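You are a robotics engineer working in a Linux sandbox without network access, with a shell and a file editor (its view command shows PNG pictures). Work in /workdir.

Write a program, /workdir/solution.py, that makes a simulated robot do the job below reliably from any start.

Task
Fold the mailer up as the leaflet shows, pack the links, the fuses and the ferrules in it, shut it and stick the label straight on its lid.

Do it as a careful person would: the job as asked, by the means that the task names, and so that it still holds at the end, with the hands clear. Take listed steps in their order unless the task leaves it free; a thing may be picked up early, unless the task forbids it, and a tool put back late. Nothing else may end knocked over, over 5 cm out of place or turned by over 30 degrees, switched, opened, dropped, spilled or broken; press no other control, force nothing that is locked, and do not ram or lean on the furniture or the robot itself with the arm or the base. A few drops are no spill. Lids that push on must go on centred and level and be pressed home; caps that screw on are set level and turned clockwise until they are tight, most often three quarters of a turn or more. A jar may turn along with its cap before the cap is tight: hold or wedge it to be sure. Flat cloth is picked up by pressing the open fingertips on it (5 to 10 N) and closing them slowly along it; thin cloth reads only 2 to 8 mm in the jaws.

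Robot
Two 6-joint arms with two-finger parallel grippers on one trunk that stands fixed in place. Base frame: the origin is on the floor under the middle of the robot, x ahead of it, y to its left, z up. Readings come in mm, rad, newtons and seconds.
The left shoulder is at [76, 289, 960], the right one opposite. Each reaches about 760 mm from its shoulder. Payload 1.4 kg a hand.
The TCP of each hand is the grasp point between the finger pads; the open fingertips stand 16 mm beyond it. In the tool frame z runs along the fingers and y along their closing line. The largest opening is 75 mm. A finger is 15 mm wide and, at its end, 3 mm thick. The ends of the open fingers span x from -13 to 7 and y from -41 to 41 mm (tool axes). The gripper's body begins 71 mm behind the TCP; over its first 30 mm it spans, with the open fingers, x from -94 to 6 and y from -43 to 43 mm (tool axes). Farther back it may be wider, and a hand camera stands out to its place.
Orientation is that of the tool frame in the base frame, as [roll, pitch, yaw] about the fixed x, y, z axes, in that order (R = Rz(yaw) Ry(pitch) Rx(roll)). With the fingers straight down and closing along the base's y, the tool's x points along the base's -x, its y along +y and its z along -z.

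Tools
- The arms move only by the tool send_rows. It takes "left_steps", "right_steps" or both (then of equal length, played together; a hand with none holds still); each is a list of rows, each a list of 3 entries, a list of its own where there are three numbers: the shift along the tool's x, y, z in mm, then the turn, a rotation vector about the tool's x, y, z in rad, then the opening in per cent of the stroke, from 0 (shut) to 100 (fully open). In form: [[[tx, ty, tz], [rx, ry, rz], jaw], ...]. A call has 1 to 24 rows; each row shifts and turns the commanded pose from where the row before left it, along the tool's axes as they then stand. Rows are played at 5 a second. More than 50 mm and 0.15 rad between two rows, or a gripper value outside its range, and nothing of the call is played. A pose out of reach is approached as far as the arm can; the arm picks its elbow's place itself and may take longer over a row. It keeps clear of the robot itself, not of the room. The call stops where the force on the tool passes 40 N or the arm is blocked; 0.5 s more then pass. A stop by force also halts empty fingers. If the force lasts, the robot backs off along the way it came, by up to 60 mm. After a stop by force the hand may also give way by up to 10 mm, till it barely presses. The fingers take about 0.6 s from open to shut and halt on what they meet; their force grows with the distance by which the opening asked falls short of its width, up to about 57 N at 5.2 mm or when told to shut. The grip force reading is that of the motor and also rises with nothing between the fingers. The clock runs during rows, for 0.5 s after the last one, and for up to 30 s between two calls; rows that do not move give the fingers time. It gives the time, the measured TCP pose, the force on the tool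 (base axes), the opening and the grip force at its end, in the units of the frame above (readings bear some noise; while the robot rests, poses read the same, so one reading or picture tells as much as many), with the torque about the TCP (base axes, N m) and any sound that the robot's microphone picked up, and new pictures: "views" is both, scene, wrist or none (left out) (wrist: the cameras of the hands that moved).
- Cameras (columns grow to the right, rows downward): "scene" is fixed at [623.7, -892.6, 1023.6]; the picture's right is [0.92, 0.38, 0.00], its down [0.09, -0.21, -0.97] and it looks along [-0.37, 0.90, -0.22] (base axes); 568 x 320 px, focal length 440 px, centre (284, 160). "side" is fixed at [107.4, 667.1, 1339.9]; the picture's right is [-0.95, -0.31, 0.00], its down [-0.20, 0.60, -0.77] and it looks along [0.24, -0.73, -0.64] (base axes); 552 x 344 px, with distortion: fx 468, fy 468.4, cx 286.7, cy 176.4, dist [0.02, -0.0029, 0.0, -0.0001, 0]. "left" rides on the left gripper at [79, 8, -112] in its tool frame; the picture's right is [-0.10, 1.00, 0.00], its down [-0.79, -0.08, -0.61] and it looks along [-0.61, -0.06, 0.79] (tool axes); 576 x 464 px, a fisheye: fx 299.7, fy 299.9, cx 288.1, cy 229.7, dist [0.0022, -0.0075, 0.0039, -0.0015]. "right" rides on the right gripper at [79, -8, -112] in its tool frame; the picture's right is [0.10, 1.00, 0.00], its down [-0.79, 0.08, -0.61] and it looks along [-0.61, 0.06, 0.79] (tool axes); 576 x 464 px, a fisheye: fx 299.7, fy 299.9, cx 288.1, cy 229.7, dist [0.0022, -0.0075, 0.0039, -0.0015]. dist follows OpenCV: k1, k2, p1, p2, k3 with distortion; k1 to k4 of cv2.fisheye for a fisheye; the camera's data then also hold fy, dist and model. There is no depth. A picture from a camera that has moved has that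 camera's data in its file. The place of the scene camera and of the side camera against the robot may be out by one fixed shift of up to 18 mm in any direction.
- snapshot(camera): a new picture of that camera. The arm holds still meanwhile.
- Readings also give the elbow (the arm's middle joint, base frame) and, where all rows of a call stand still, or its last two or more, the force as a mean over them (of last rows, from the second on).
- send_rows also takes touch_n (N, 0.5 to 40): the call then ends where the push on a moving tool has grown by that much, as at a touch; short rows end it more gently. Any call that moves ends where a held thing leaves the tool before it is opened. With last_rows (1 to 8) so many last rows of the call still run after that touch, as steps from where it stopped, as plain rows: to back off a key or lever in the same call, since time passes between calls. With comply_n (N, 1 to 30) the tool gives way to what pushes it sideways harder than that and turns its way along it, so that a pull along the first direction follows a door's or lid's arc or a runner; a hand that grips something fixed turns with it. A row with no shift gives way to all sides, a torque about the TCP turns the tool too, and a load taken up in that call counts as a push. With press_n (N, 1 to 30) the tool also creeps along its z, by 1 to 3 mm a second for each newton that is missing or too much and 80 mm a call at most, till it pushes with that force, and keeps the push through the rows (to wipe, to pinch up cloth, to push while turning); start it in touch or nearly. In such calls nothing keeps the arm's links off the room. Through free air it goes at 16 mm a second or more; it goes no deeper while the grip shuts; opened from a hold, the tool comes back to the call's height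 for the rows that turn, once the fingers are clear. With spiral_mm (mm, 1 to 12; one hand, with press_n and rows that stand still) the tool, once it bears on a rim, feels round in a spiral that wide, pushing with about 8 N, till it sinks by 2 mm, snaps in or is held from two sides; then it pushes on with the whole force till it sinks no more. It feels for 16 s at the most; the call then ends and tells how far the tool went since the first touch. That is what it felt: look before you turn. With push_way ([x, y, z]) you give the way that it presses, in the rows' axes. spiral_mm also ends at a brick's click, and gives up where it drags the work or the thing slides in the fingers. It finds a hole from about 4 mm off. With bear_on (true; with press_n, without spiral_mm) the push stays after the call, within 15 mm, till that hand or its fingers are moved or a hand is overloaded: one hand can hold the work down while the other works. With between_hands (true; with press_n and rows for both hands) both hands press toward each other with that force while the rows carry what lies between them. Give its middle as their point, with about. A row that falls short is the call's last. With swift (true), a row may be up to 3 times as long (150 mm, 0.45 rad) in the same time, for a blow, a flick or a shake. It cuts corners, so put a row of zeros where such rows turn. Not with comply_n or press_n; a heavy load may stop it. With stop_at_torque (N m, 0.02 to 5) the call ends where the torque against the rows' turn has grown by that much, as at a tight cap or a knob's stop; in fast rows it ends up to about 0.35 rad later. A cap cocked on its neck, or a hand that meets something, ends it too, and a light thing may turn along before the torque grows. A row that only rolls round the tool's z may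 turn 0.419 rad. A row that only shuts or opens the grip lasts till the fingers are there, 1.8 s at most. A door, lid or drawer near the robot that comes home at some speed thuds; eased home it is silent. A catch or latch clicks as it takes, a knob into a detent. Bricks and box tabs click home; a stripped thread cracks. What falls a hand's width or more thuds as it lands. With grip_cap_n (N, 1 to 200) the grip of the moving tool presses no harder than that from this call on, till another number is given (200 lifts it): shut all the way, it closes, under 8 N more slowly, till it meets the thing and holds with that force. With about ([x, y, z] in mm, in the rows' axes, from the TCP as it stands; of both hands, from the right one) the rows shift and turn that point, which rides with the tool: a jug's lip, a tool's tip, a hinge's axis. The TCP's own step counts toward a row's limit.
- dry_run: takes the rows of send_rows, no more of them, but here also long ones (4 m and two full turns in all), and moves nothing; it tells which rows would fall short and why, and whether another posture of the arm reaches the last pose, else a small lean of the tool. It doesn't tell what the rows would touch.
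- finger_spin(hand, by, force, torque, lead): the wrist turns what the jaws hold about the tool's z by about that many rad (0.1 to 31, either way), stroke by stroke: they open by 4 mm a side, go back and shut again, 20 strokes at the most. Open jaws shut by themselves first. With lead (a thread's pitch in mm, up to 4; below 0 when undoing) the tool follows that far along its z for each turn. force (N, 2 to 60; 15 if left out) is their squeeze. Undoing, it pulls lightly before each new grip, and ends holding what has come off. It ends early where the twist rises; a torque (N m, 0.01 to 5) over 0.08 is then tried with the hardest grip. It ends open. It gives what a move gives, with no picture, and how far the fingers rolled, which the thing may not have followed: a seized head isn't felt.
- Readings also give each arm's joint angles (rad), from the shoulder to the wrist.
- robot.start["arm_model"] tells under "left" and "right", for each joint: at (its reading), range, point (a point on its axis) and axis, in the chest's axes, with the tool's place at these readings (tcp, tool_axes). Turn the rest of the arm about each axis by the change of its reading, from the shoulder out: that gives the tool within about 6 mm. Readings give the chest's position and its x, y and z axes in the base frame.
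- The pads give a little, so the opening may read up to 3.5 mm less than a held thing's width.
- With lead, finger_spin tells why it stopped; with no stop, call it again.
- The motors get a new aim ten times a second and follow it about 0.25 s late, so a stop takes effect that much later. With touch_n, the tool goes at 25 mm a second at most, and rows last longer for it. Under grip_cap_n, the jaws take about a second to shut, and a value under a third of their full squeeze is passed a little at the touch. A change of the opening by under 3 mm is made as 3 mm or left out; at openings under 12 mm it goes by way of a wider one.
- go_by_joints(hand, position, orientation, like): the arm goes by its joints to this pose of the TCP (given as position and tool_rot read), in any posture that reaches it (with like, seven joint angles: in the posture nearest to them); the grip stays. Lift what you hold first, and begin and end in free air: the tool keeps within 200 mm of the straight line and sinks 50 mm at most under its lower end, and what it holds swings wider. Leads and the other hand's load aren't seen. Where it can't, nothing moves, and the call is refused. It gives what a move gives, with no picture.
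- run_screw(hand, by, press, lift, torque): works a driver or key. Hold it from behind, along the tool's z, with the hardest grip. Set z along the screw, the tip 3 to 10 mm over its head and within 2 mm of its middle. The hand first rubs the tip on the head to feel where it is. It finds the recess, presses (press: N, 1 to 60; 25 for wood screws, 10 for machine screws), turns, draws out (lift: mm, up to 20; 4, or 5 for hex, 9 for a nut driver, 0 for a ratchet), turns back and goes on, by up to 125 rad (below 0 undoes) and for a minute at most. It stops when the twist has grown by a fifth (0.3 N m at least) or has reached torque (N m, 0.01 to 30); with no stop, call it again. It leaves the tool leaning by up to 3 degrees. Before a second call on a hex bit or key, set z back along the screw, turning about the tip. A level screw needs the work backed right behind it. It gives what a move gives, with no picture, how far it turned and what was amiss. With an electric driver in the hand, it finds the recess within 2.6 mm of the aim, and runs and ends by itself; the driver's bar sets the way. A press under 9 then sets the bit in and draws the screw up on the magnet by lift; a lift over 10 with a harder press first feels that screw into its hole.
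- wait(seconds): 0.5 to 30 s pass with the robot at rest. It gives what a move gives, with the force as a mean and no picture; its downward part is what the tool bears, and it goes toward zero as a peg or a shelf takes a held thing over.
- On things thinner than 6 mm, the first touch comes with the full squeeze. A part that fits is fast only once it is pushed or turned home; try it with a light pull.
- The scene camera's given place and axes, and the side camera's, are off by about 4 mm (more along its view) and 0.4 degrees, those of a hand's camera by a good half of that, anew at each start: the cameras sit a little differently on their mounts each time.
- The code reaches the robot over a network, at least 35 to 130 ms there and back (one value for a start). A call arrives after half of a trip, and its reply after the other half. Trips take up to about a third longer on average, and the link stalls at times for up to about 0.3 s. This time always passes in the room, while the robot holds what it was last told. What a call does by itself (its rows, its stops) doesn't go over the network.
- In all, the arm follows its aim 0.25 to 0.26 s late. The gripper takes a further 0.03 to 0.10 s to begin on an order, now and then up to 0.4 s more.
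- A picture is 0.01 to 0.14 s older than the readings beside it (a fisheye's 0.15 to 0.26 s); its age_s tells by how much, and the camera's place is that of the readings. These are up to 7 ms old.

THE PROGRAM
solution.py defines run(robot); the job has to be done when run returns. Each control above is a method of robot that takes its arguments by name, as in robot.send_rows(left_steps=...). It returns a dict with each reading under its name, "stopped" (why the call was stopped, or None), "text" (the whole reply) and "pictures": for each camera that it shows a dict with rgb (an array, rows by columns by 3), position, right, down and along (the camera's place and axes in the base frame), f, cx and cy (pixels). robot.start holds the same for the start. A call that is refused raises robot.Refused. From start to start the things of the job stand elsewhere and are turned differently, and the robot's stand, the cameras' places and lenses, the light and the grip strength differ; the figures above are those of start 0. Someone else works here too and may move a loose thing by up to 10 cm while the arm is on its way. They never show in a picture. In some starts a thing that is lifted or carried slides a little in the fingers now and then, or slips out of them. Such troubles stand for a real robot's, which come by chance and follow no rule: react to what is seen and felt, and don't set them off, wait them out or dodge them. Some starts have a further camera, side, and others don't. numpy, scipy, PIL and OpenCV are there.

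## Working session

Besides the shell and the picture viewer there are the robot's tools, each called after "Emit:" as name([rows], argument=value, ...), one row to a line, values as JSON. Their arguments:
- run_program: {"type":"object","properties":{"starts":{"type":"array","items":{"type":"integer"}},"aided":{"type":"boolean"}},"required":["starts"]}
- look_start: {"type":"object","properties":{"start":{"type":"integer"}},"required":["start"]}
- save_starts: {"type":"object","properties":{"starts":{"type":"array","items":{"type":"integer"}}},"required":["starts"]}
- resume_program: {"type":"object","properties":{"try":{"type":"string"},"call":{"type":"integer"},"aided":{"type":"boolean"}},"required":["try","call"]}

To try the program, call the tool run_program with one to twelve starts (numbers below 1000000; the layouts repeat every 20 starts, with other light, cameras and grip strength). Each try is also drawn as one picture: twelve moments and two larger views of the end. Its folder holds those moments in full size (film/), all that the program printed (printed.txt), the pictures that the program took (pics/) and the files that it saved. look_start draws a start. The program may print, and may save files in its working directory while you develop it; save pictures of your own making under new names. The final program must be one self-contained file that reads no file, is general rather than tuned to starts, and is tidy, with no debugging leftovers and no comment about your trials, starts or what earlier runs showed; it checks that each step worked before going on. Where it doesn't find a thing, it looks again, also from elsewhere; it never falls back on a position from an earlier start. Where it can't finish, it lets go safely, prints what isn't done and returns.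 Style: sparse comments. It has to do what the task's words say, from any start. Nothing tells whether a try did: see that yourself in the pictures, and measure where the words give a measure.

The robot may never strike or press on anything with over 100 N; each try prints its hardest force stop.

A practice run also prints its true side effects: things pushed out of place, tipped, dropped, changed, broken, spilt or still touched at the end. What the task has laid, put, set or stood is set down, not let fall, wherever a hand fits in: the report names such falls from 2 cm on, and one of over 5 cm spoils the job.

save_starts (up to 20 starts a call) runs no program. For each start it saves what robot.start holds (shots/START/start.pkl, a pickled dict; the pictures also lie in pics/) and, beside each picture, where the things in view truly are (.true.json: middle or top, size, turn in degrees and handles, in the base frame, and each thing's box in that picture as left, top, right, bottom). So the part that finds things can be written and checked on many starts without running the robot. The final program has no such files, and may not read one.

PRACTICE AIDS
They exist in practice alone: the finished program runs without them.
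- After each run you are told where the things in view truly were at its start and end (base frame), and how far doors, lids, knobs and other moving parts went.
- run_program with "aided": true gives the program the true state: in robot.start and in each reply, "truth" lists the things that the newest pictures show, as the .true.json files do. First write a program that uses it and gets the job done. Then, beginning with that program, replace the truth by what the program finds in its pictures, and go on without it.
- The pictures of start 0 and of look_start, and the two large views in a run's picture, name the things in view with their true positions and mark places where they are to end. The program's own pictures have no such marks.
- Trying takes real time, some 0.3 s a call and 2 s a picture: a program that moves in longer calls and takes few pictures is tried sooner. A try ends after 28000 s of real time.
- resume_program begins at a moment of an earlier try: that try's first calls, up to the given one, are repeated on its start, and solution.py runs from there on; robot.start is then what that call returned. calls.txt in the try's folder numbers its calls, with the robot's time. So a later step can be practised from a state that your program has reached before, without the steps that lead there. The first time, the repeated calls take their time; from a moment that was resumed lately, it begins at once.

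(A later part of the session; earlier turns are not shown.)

View /workdir/v/m_side_0.png

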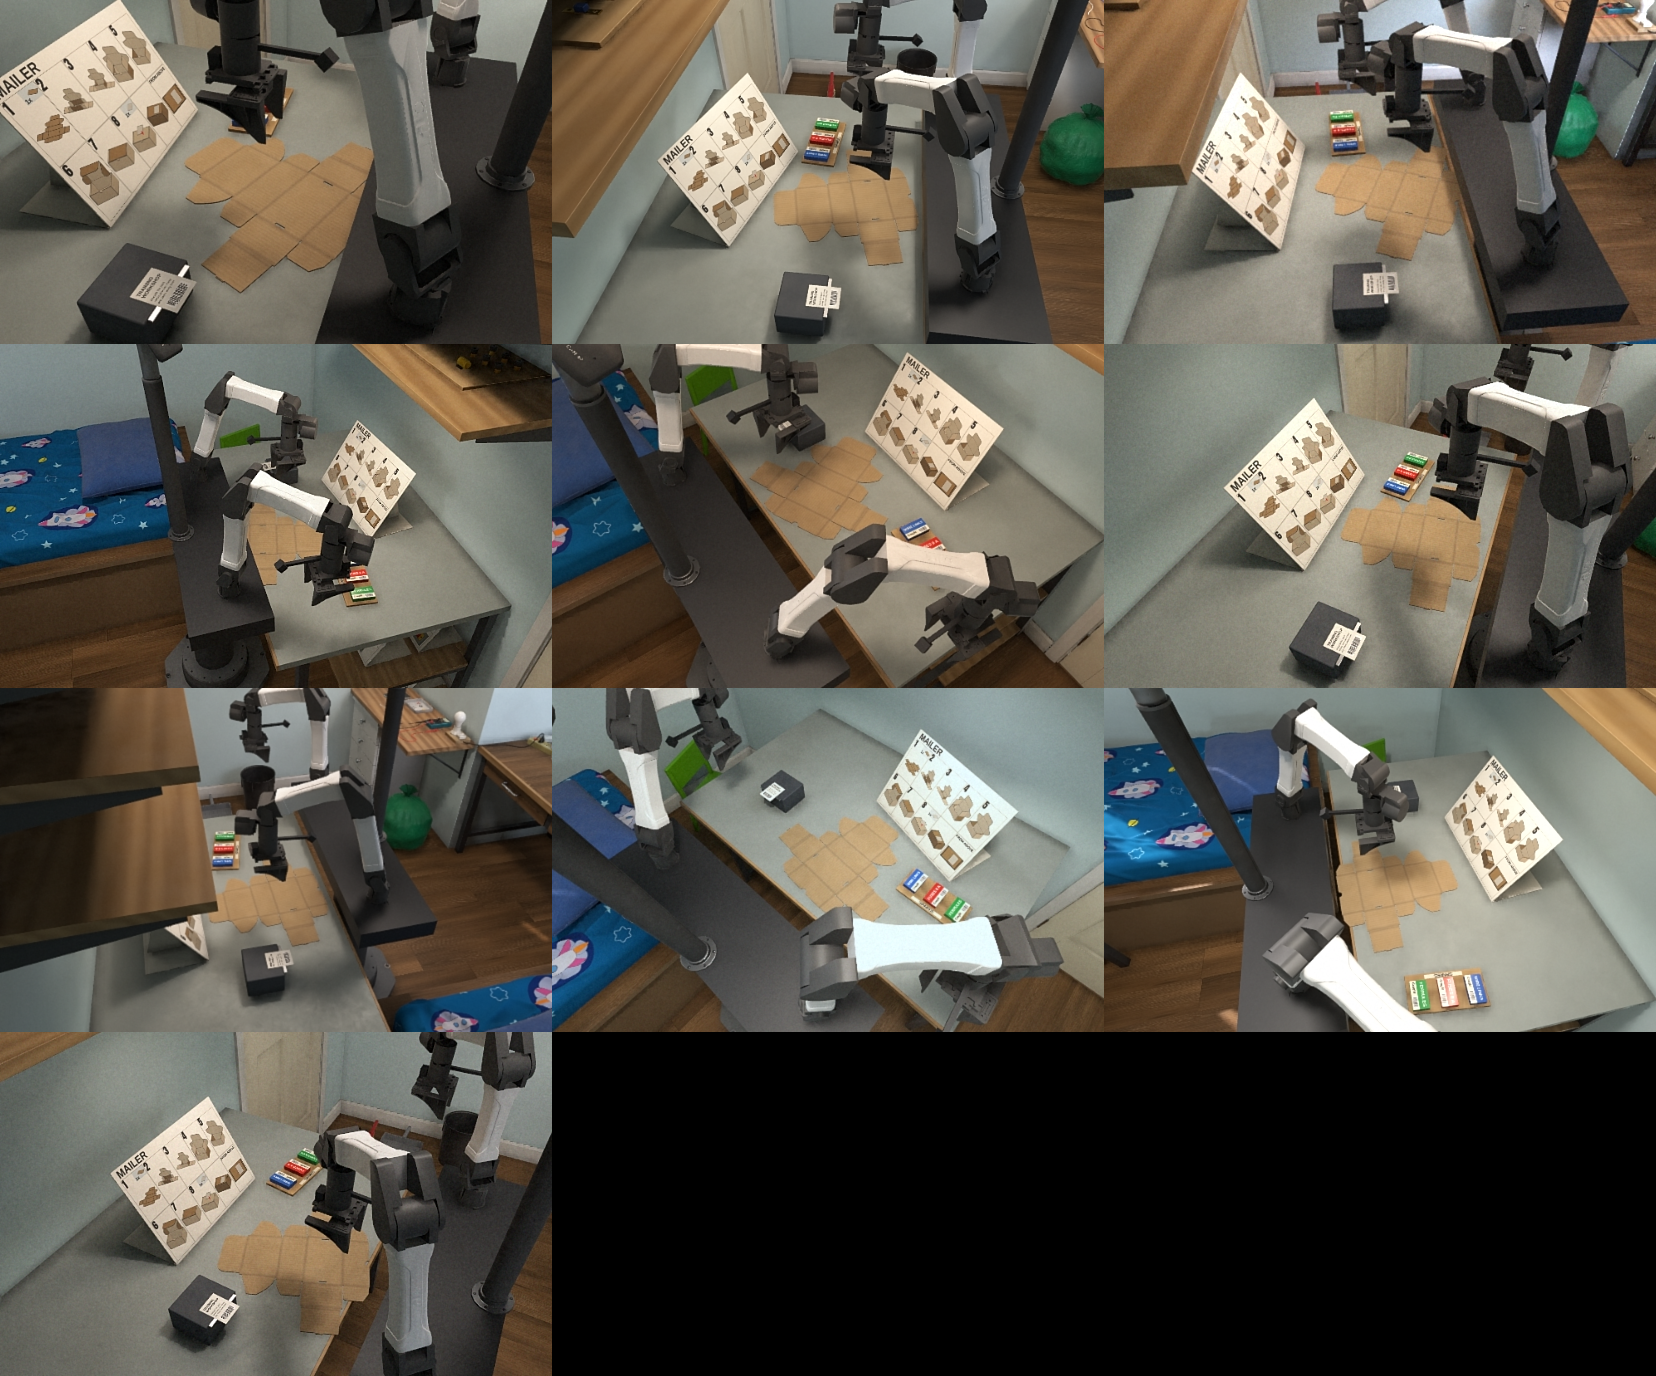

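View /workdir/v/m_scene_0.png

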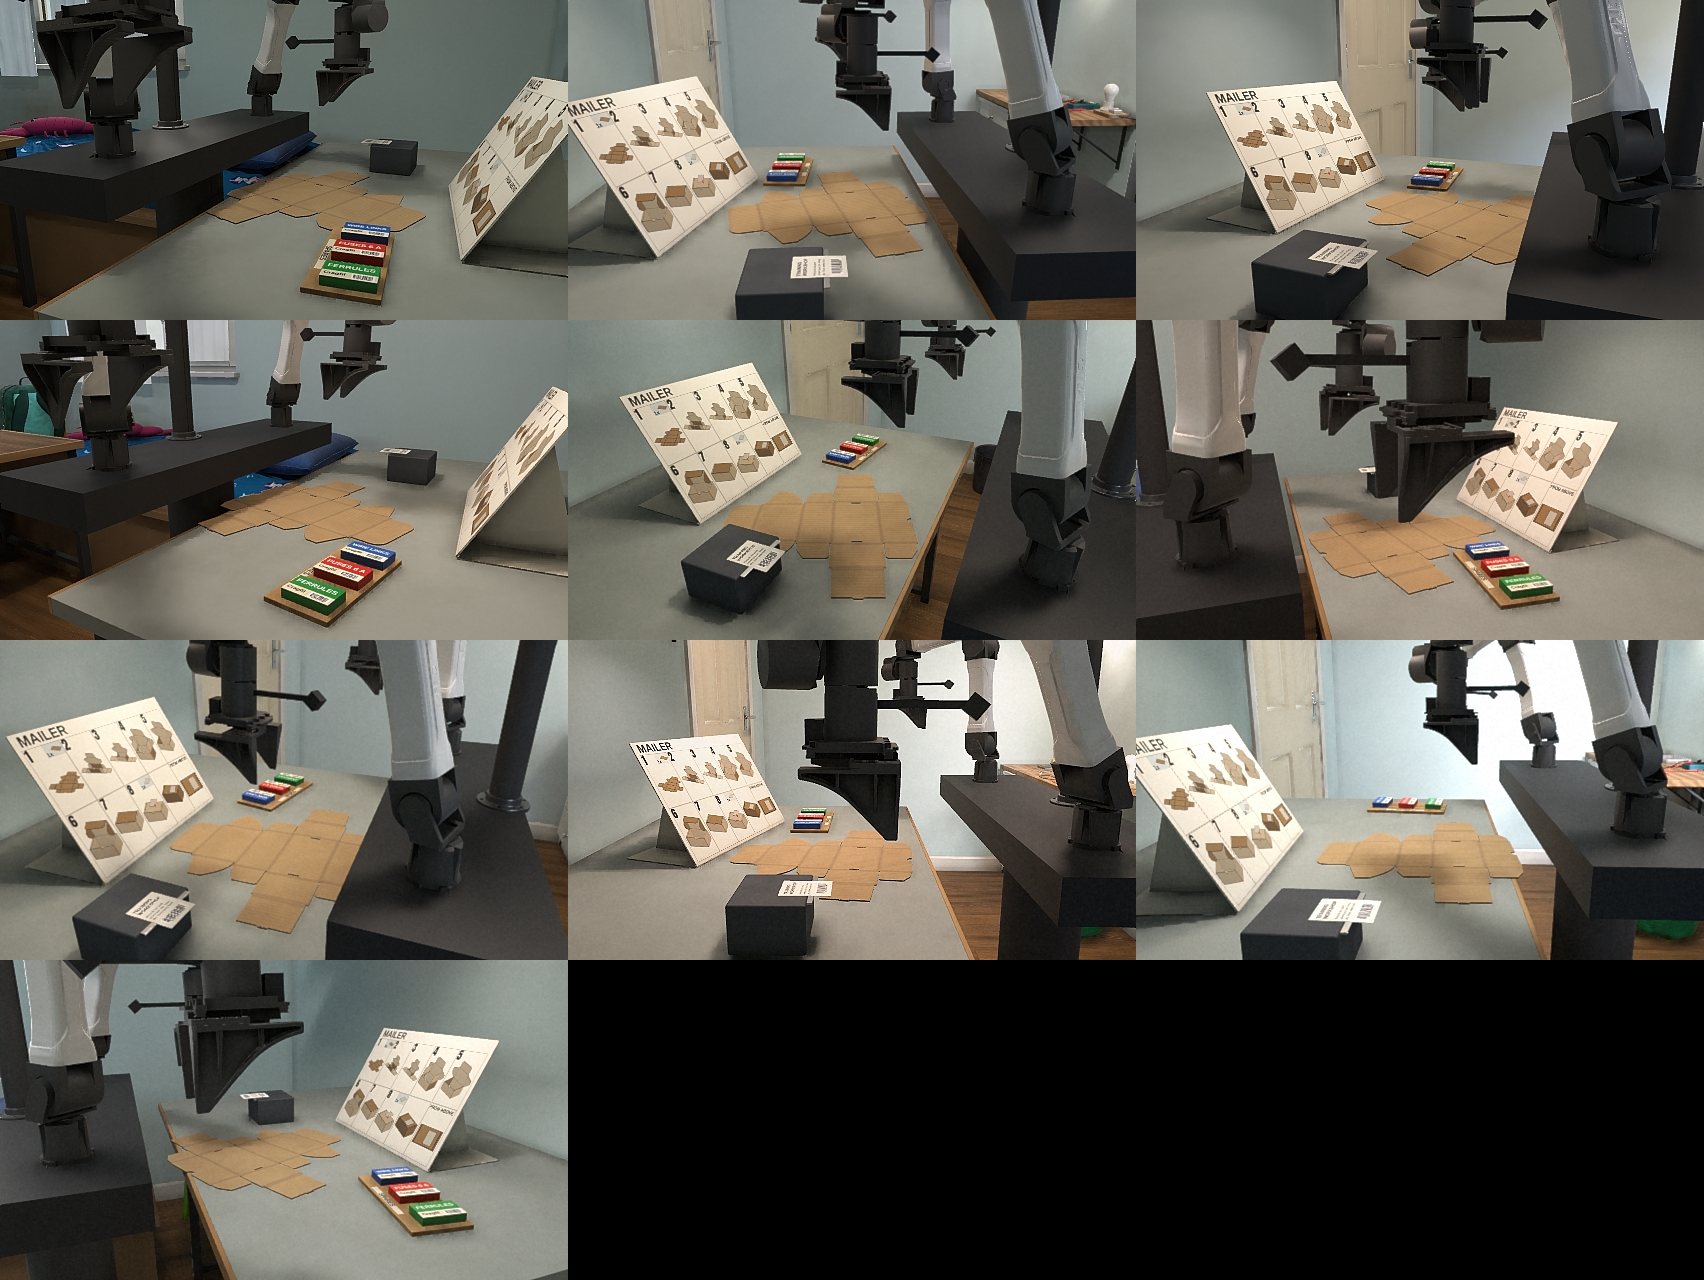

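View /workdir/v/m_left_0.png

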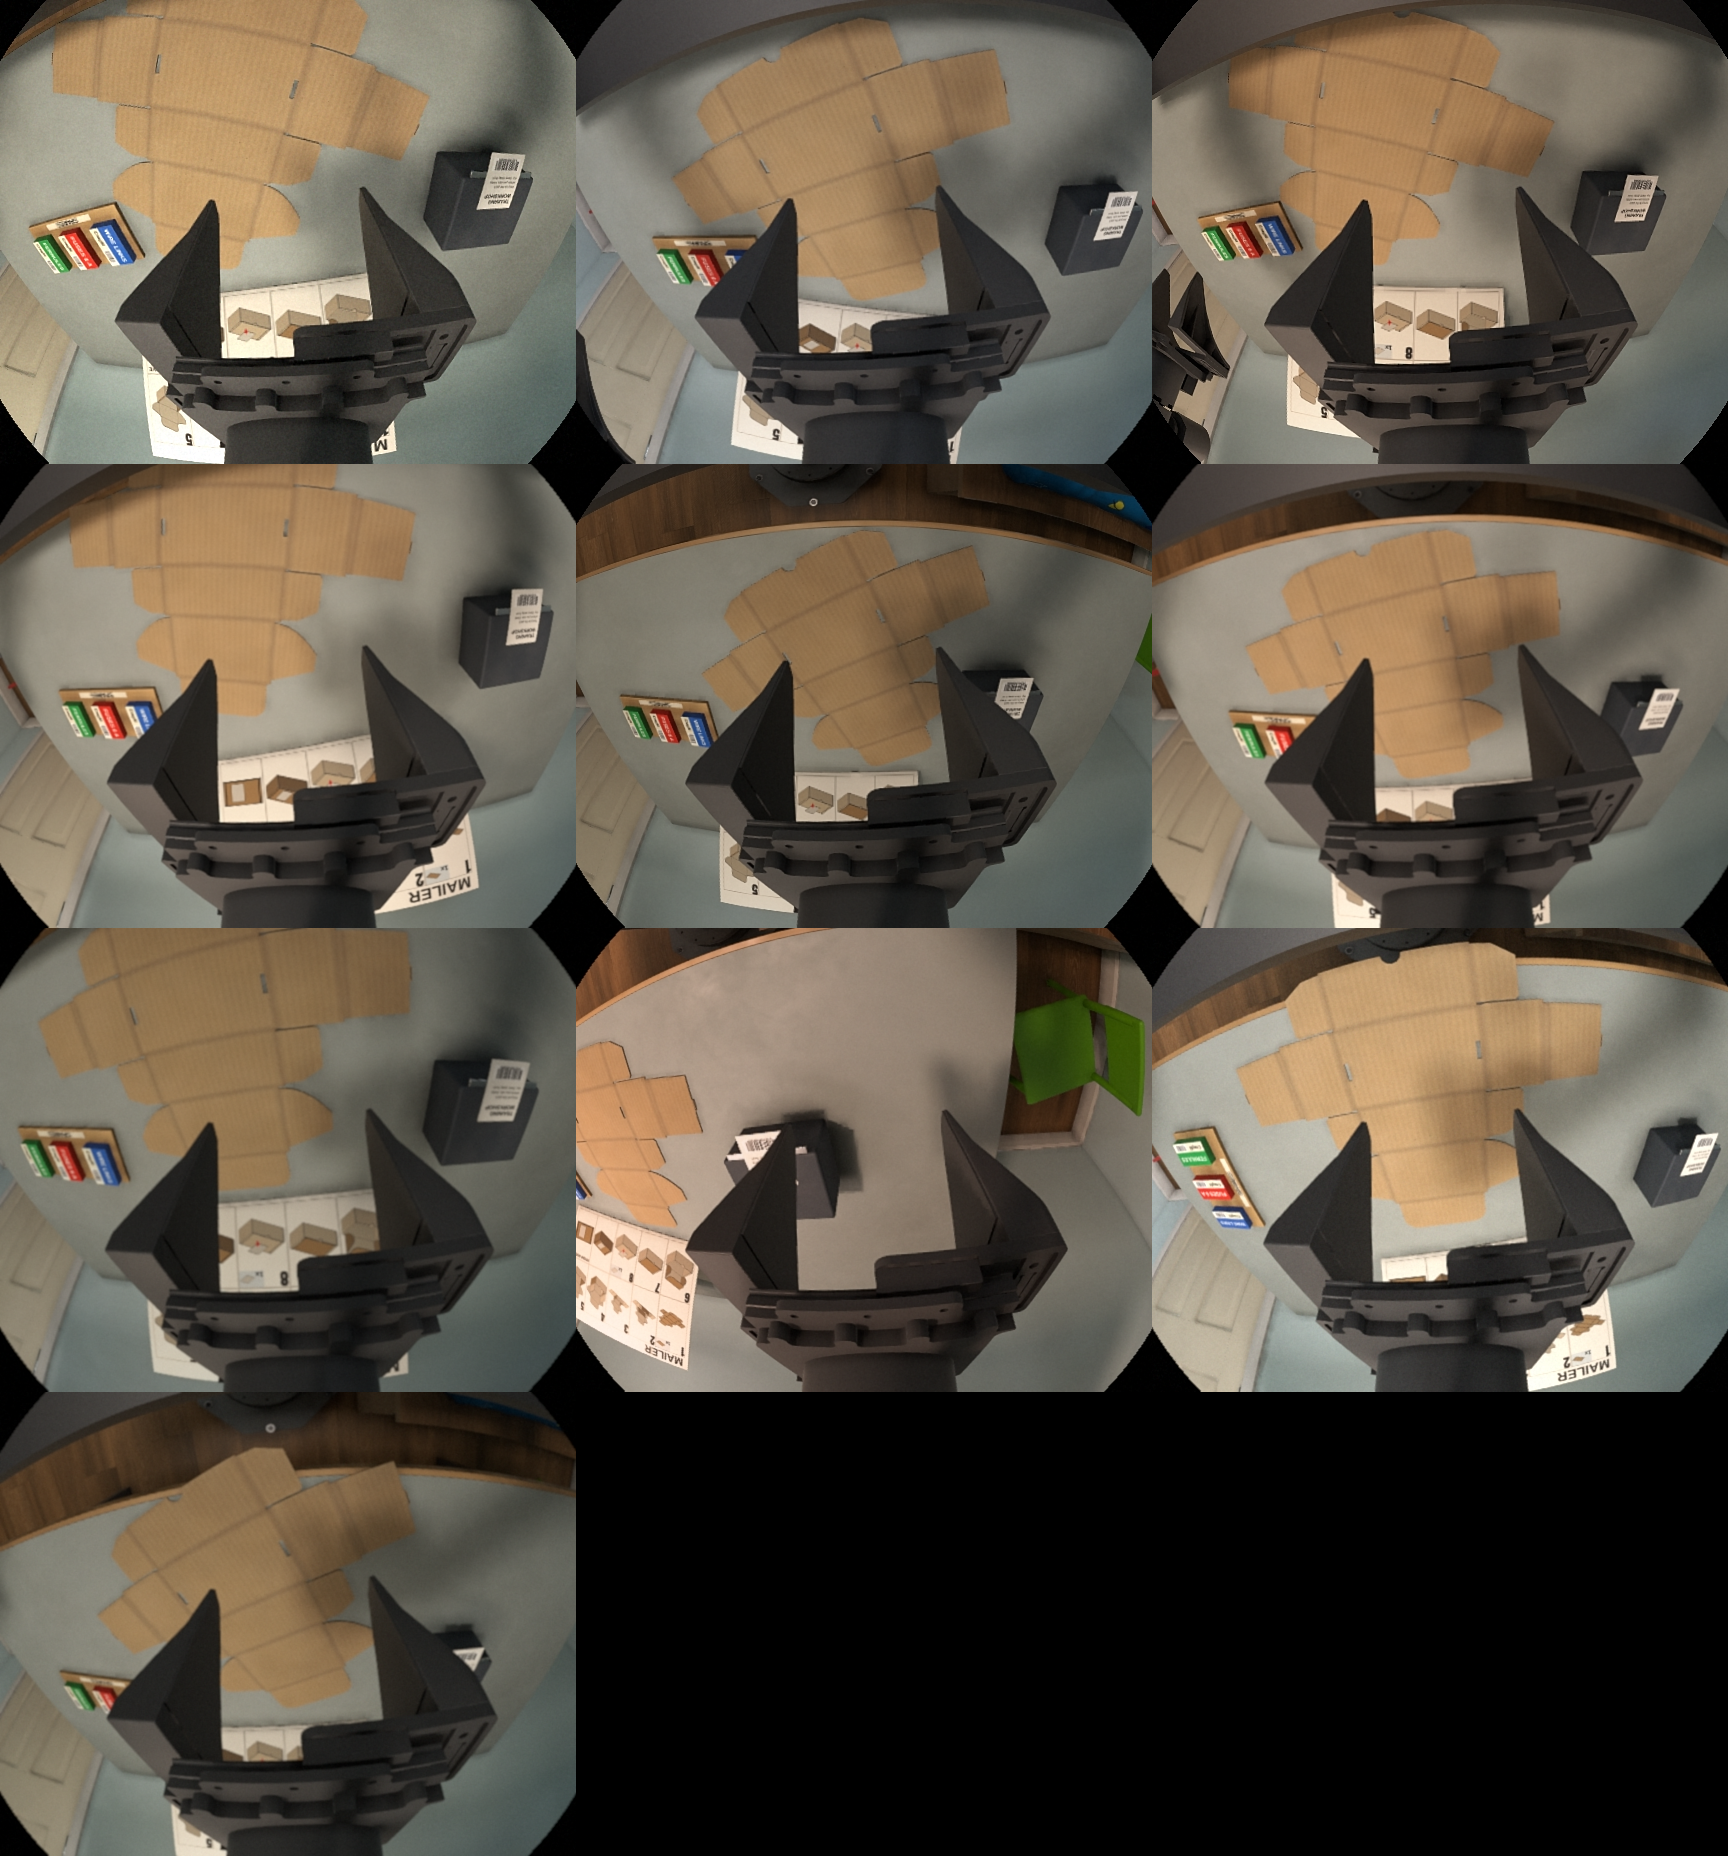

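```bash
cd /workdir; cat > solution.py <<'EOF'
import numpy as np, cv2, time
from scipy.spatial.transform import Rotation as Rot

def pose(r, h):
    return np.array(r[h+'_position'], float), Rot.from_euler('xyz', r[h+'_tool_rot']).as_matrix()

def frame(z, x):
    z = np.array(z, float); z /= np.linalg.norm(z)
    x = np.array(x, float); x -= z*(x@z); x /= np.linalg.norm(x)
    return np.c_[x, np.cross(z, x), z]

def run(robot):
    cmd = {h: pose(robot.start, h) for h in ('left', 'right')}
    def go(h, p, R, jaw=100, step=30, **kw):
        p0, R0 = cmd[h]; p = np.array(p, float)
        rv = Rot.from_matrix(R0.T@R).as_rotvec()
        n = int(max(np.ceil(np.linalg.norm(p-p0)/step), np.ceil(np.linalg.norm(rv)/0.12), 1))
        rows = []
        for i in range(n):
            Ri = R0@Rot.from_rotvec(rv*i/n).as_matrix()
            rows.append([list(Ri.T@(p-p0)/n), list(rv/n), jaw])
        r = robot.send_rows(**{h+'_steps': rows}, **kw)
        cmd[h] = (p, R)
        pm, Rm = pose(r, h)
        print(h, 'cmd', p, 'err', (pm-p).round(1), np.degrees(Rot.from_matrix(Rm@R.T).as_rotvec()).round(2), r['stopped'], r[h+'_force'], r['clock'])
        return r
    D = frame([0,0,-1], [-1,0,0])
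    r = go('left', [450, 0, 960], frame([1,0,-0.2], [0,0,-1]), views='wrist')
    print(r['text']); print({k: type(v) for k, v in r.items()})
    r = go('left', [540, 60, 950], frame([1,0,-0.3], [0,0,-1]), views='wrist')
    r = go('left', [540, -60, 950], frame([1,0,-0.3], [0,0,-1]), views='wrist')
    r = go('left', [530, -60, 860], frame([1,0,-0.3], [0,0,-1]), views='wrist')
    r = go('left', [530, 60, 860], frame([1,0,-0.3], [0,0,-1]), views='wrist')
    r = go('left', [420, 30, 900], D, views='wrist')
    r = go('left', [400, 30, 800], D, views='wrist')
    r = go('left', [400, 140, 770], D, views='wrist')
    r = go('left', [520, 0, 770], D, views='wrist')
    r = go('left', [480, 0, 900], D)
    r = go('left', [450, 340, 850], D, views='both')
    for i in range(3):
        r = robot.send_rows(left_steps=[[[0,0,0],[0,0,0],100]])
        print(r['left_position'], r['left_tool_rot'], r['clock'])
EOF
```

```text
(no output)
```

Emit:
run_program(starts=[0], aided=true)

```text
start 0: the program ran to its end; ended at 22 s after 14 calls; force stops 0; side effects: none; picture: runs/002_start0/film.png
truly, at the start (base frame, mm): mailer middle [279.0, 31.0, 721.0], turned -111.0 degrees; links middle [483.0, -191.0, 737.0], turned 5.0 degrees; mailer inside top [283.0, 29.0, 723.0], turned -111.0 degrees; fuses middle [489.0, -269.0, 737.0], turned 5.0 degrees; ferrules middle [495.0, -346.0, 737.0], turned 5.0 degrees; label middle [397.0, 340.0, 795.0], turned -91.0 degrees; mailer left outer wall middle [321.0, 142.0, 721.0], turned to -0.0 degrees (shut 90.0, open 0.0); mailer left back ear middle [395.0, 97.0, 721.0], turned to 0.0 degrees (shut 90.0, open 0.0); mailer left wall top middle [335.0, 178.0, 721.0], turned to -0.0 degrees (shut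 90.0, open 0.0); mailer back wall middle [361.0, 0.0, 721.0], turned to -0.0 degrees (shut 90.0, open 0.0); mailer left front ear middle [235.0, 157.0, 721.0], turned to -0.0 degrees (shut 90.0, open 0.0); mailer left inner wall middle [348.0, 214.0, 721.0], turned to -0.0 degrees (shut 90.0, open 0.0); mailer front wall middle [198.0, 61.0, 721.0], turned to 0.0 degrees (shut 90.0, open 0.0); mailer left lid wing middle [474.0, 62.0, 721.0], turned to 0.0 degrees (shut 90.0, open 0.0); mailer lid middle [441.0, -30.0, 721.0], turned to -0.0 degrees (shut 90.0, open 0.0); mailer right back ear middle [323.0, -96.0, 721.0], turned to 0.0 degrees (shut 90.0, open 0.0)
truly, at the end (base frame, mm): mailer middle [279.0, 31.0, 721.0], turned -111.0 degrees; links middle [483.0, -191.0, 737.0], turned 5.0 degrees; mailer inside top [283.0, 29.0, 723.0], turned -111.0 degrees; fuses middle [489.0, -269.0, 737.0], turned 5.0 degrees; ferrules middle [495.0, -346.0, 737.0], turned 5.0 degrees; label middle [397.0, 340.0, 795.0], turned -91.0 degrees; label feeder middle [443.0, 338.0, 757.0], turned -91.0 degrees; mailer left inner wall middle [348.0, 214.0, 721.0], turned to -0.0 degrees (shut 90.0, open 0.0); mailer left wall top middle [335.0, 178.0, 721.0], turned to -0.0 degrees (shut 90.0, open 0.0); mailer left outer wall middle [321.0, 142.0, 721.0], turned to -0.0 degrees (shut 90.0, open 0.0); mailer left back ear middle [395.0, 97.0, 721.0], turned to 0.0 degrees (shut 90.0, open 0.0); mailer left front ear middle [235.0, 157.0, 721.0], turned to -0.0 degrees (shut 90.0, open 0.0); mailer left lid wing middle [474.0, 62.0, 721.0], turned to 0.0 degrees (shut 90.0, open 0.0); mailer back wall middle [361.0, 0.0, 721.0], turned to -0.0 degrees (shut 90.0, open 0.0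); mailer front wall middle [198.0, 61.0, 721.0], turned to 0.0 degrees (shut 90.0, open 0.0); spares board middle [481.0, -269.0, 724.0], turned -85.0 degrees
truly, parts that move: mailer left outer wall turns from 90 (shut) to 0 (open) degrees: -0 at the start, -0 to -0 on the way, -0 at the end; mailer left back ear turns from 90 (shut) to 0 (open) degrees: 0 at the start, 0 to 0 on the way, 0 at the end; mailer left wall top turns from 90 (shut) to 0 (open) degrees: -0 at the start, -0 to -0 on the way, -0 at the end; mailer back wall turns from 90 (shut) to 0 (open) degrees: -0 at the start, -0 to -0 on the way, -0 at the end; mailer left front ear turns from 90 (shut) to 0 (open) degrees: -0 at the start, -0 to -0 on the way, -0 at the end; mailer left inner wall turns from 90 (shut) to 0 (open) degrees: -0 at the start, -0 to -0 on the way, -0 at the end; mailer front wall turns from 90 (shut) to 0 (open) degrees: 0 at the start, 0 to 0 on the way, 0 at the end; mailer left lid wing turns from 90 (shut) to 0 (open) degrees: 0 at the start, 0 to 0 on the way, 0 at the end
ipper_width: 74.9
left_grasp_force: 0.0
left_joint angles: [0.902, 0.332, 0.0, 2.101, -0.555, 2.445, 0.253]
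left_elbow: [125.9, 217.2, 1210.1]
right_position: [241.2, -491.4, 984.7]
right_tool_rot: [3.142, 0.007, 3.137]
right_force: [-0.2, -0.4, -0.2]
right_moment: [0.04, -0.01, -0.01]
right_gripper_width: 74.9
right_grasp_force: 0.1
right_joint angles: [-0.707, 0.086, 0.0, 1.717, 1.333, 1.566, -0.703]
right_elbow: [92.0, -328.1, 1223.2]
left joints allow a turn about the tool's z of: [2.269, -1.745]
chest position: [0.1, -0.1, 960.2]
chest axes: [[1.0, 0.0, 0.0], [0.0, 1.0, 0.0], [0.0, 0.0, 1.0]]
{'stopped': <class 'NoneType'>, 'text': <class 'str'>, 'clock': <class 'float'>, 'left_position': <class 'list'>, 'left_tool_rot': <class 'list'>, 'left_force': <class 'list'>, 'left_moment': <class 'list'>, 'left_gripper_width': <class 'float'>, 'left_grasp_force': <class 'float'>, 'left_joint angles': <class 'list'>, 'left_elbow': <class 'list'>, 'right_position': <class 'list'>, 'right_tool_rot': <class 'list'>, 'right_force': <class 'list'>, 'right_moment': <class 'list'>, 'right_gripper_width': <class 'float'>, 'right_grasp_force': <class 'float'>, 'right_joint angles': <class 'list'>, 'right_elbow': <class 'list'>, "left joints allow a turn about the tool's z of": <class 'list'>, 'chest position': <class 'list'>, 'chest axes': <class 'list'>, 'truth': <class 'list'>, 'pictures': <class 'dict'>}
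left cmd [540.  60. 950.] err [-2.3 -0.1  2.7] [-0.54 -0.39  0.14] None [-4.5, 1.1, 0.6] 4.3
left cmd [540. -60. 950.] err [-1.3  1.2  5.3] [-0.45 -0.21 -0.34] None [-4.2, 6.9, 0.2] 5.7
left cmd [530. -60. 860.] err [ 3.1 -0.3  7.7] [-0.4  -0.21 -0.23] None [-0.1, 0.0, 2.7] 7.0
left cmd [530.  60. 860.] err [-1.4  2.1 -6.5] [0.27 0.82 0.13] None [2.1, -2.3, -1.2] 8.4
left cmd [420.  30. 900.] err [-1.  -1.   2.8] [-0.32 -0.69 -0.38] None [-6.6, 4.2, -1.1] 11.1
left cmd [400.  30. 800.] err [ 1.   2.9 -3.5] [ 0.38  0.23 -0.09] None [4.0, -2.8, -0.2] 12.5
left cmd [400. 140. 770.] err [-0.4 -0.4 -1.4] [0.61 0.52 0.09] None [4.0, -2.9, -1.8] 13.8
left cmd [520.   0. 770.] err [-36.3  43.2  -1.4] [ 0.32 -0.23 -0.21] None [-3.0, 2.6, 0.7] 15.6
left cmd [480.   0. 900.] err [-29.7  39.1 -12.4] [-0.26 -0.97 -0.21] None [-3.7, 2.8, -1.9] 17.1
left cmd [450. 340. 850.] err [-36.6  42.4   4.5] [0.49 0.   0.09] None [-2.4, -1.3, 0.0] 20.1
[413.5, 382.4, 854.5] [3.133, 0.0, -3.14] 20.8
[413.5, 382.4, 854.5] [3.133, 0.0, -3.14] 21.6
[413.5, 382.4, 854.5] [3.133, 0.0, -3.14] 22.3
```

```bash
cd /workdir; ls runs/002_start0 runs/002_start0/pics runs/002_start0/film; cat runs/002_start0/calls.txt | cut -c1-250; head -12 runs/002_start0/printed.txt
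```

```text
runs/002_start0:
calls.txt
film
film.png
pics
printed.txt
solution.py

runs/002_start0/film:
00_0s.png
01_0s.png
02_6s.png
03_6s.png
04_11s.png
05_11s.png
06_17s.png
07_17s.png
08_20s.png
09_20s.png
10_22s.png
11_22s.png

runs/002_start0/pics:
000_left.json
000_left.png
000_right.json
000_right.png
000_scene.json
000_scene.png
000_side.json
000_side.png
001_left.json
001_left.png
002_left.json
002_left.png
003_left.json
003_left.png
005_left.json
005_left.png
006_left.json
006_left.png
007_left.json
007_left.png
009_left.json
009_left.png
010_left.json
010_left.png
011_left.json
011_left.png
014_left.json
014_left.png
014_scene.json
014_scene.png
1 3.0 s send_rows
2 4.3 s send_rows
3 5.7 s send_rows
4 7.0 s send_rows
5 8.4 s send_rows
6 11.1 s send_rows
7 12.5 s send_rows
8 13.8 s send_rows
9 15.6 s send_rows
10 17.1 s send_rows
11 20.1 s send_rows
12 20.8 s send_rows
13 21.6 s send_rows
14 22.3 s send_rows
left cmd [450.   0. 960.] err [ 1.2 -0.2  4.7] [-0.74 -0.12 -0.04] None [0.3, 0.4, 2.2] 3.0
clock: 3.0
left_position: [451.2, -0.2, 964.7]
left_tool_rot: [-3.075, 1.375, -3.077]
left_force: [0.3, 0.4, 2.2]
left_moment: [0.02, 0.05, -0.04]
left_gripper_width: 74.9
left_grasp_force: 0.0
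left_joint angles: [0.902, 0.332, 0.0, 2.101, -0.555, 2.445, 0.253]
left_elbow: [125.9, 217.2, 1210.1]
right_position: [241.2, -491.4, 984.7]
right_tool_rot: [3.142, 0.007, 3.137]
```

```bash
cd /workdir; cat > mont.py <<'EOF'
import sys, cv2, numpy as np
# usage: mont.py out cols scale [crop x0,y0,x1,y1|-] [rot] files...
out, cols, sc, crop, rot = sys.argv[1], int(sys.argv[2]), float(sys.argv[3]), sys.argv[4], int(sys.argv[5])
ims=[]
for f in sys.argv[6:]:
    im=cv2.imread(f)
    if crop!='-':
        x0,y0,x1,y1=map(int,crop.split(',')); im=im[y0:y1,x0:x1]
    if rot: im=im[::-1,::-1]
    im=cv2.resize(im,None,fx=sc,fy=sc,interpolation=cv2.INTER_CUBIC if sc>1 else cv2.INTER_AREA)
    cv2.putText(im,f.split('/')[-1][:-4],(3,12),0,0.4,(0,255,255),1)
    ims.append(im)
h=max(i.shape[0] for i in ims); w=max(i.shape[1] for i in ims)
ims=[np.pad(i,((0,h-i.shape[0]),(0,w-i.shape[1]),(0,0))) for i in ims]
while len(ims)%cols: ims.append(np.zeros_like(ims[0]))
cv2.imwrite(out,np.vstack([np.hstack(ims[i:i+cols]) for i in range(0,len(ims),cols)]))
EOF
P=runs/002_start0/pics; python3 mont.py v/a.png 2 1.4 0,0,576,360 1 $P/002_left.png $P/003_left.png $P/005_left.png $P/006_left.png;  python3 mont.py v/b.png 2 1.4 0,0,576,360 1 $P/007_left.png $P/009_left.png $P/010_left.png $P/011_left.png
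```

```text
(no output)
```

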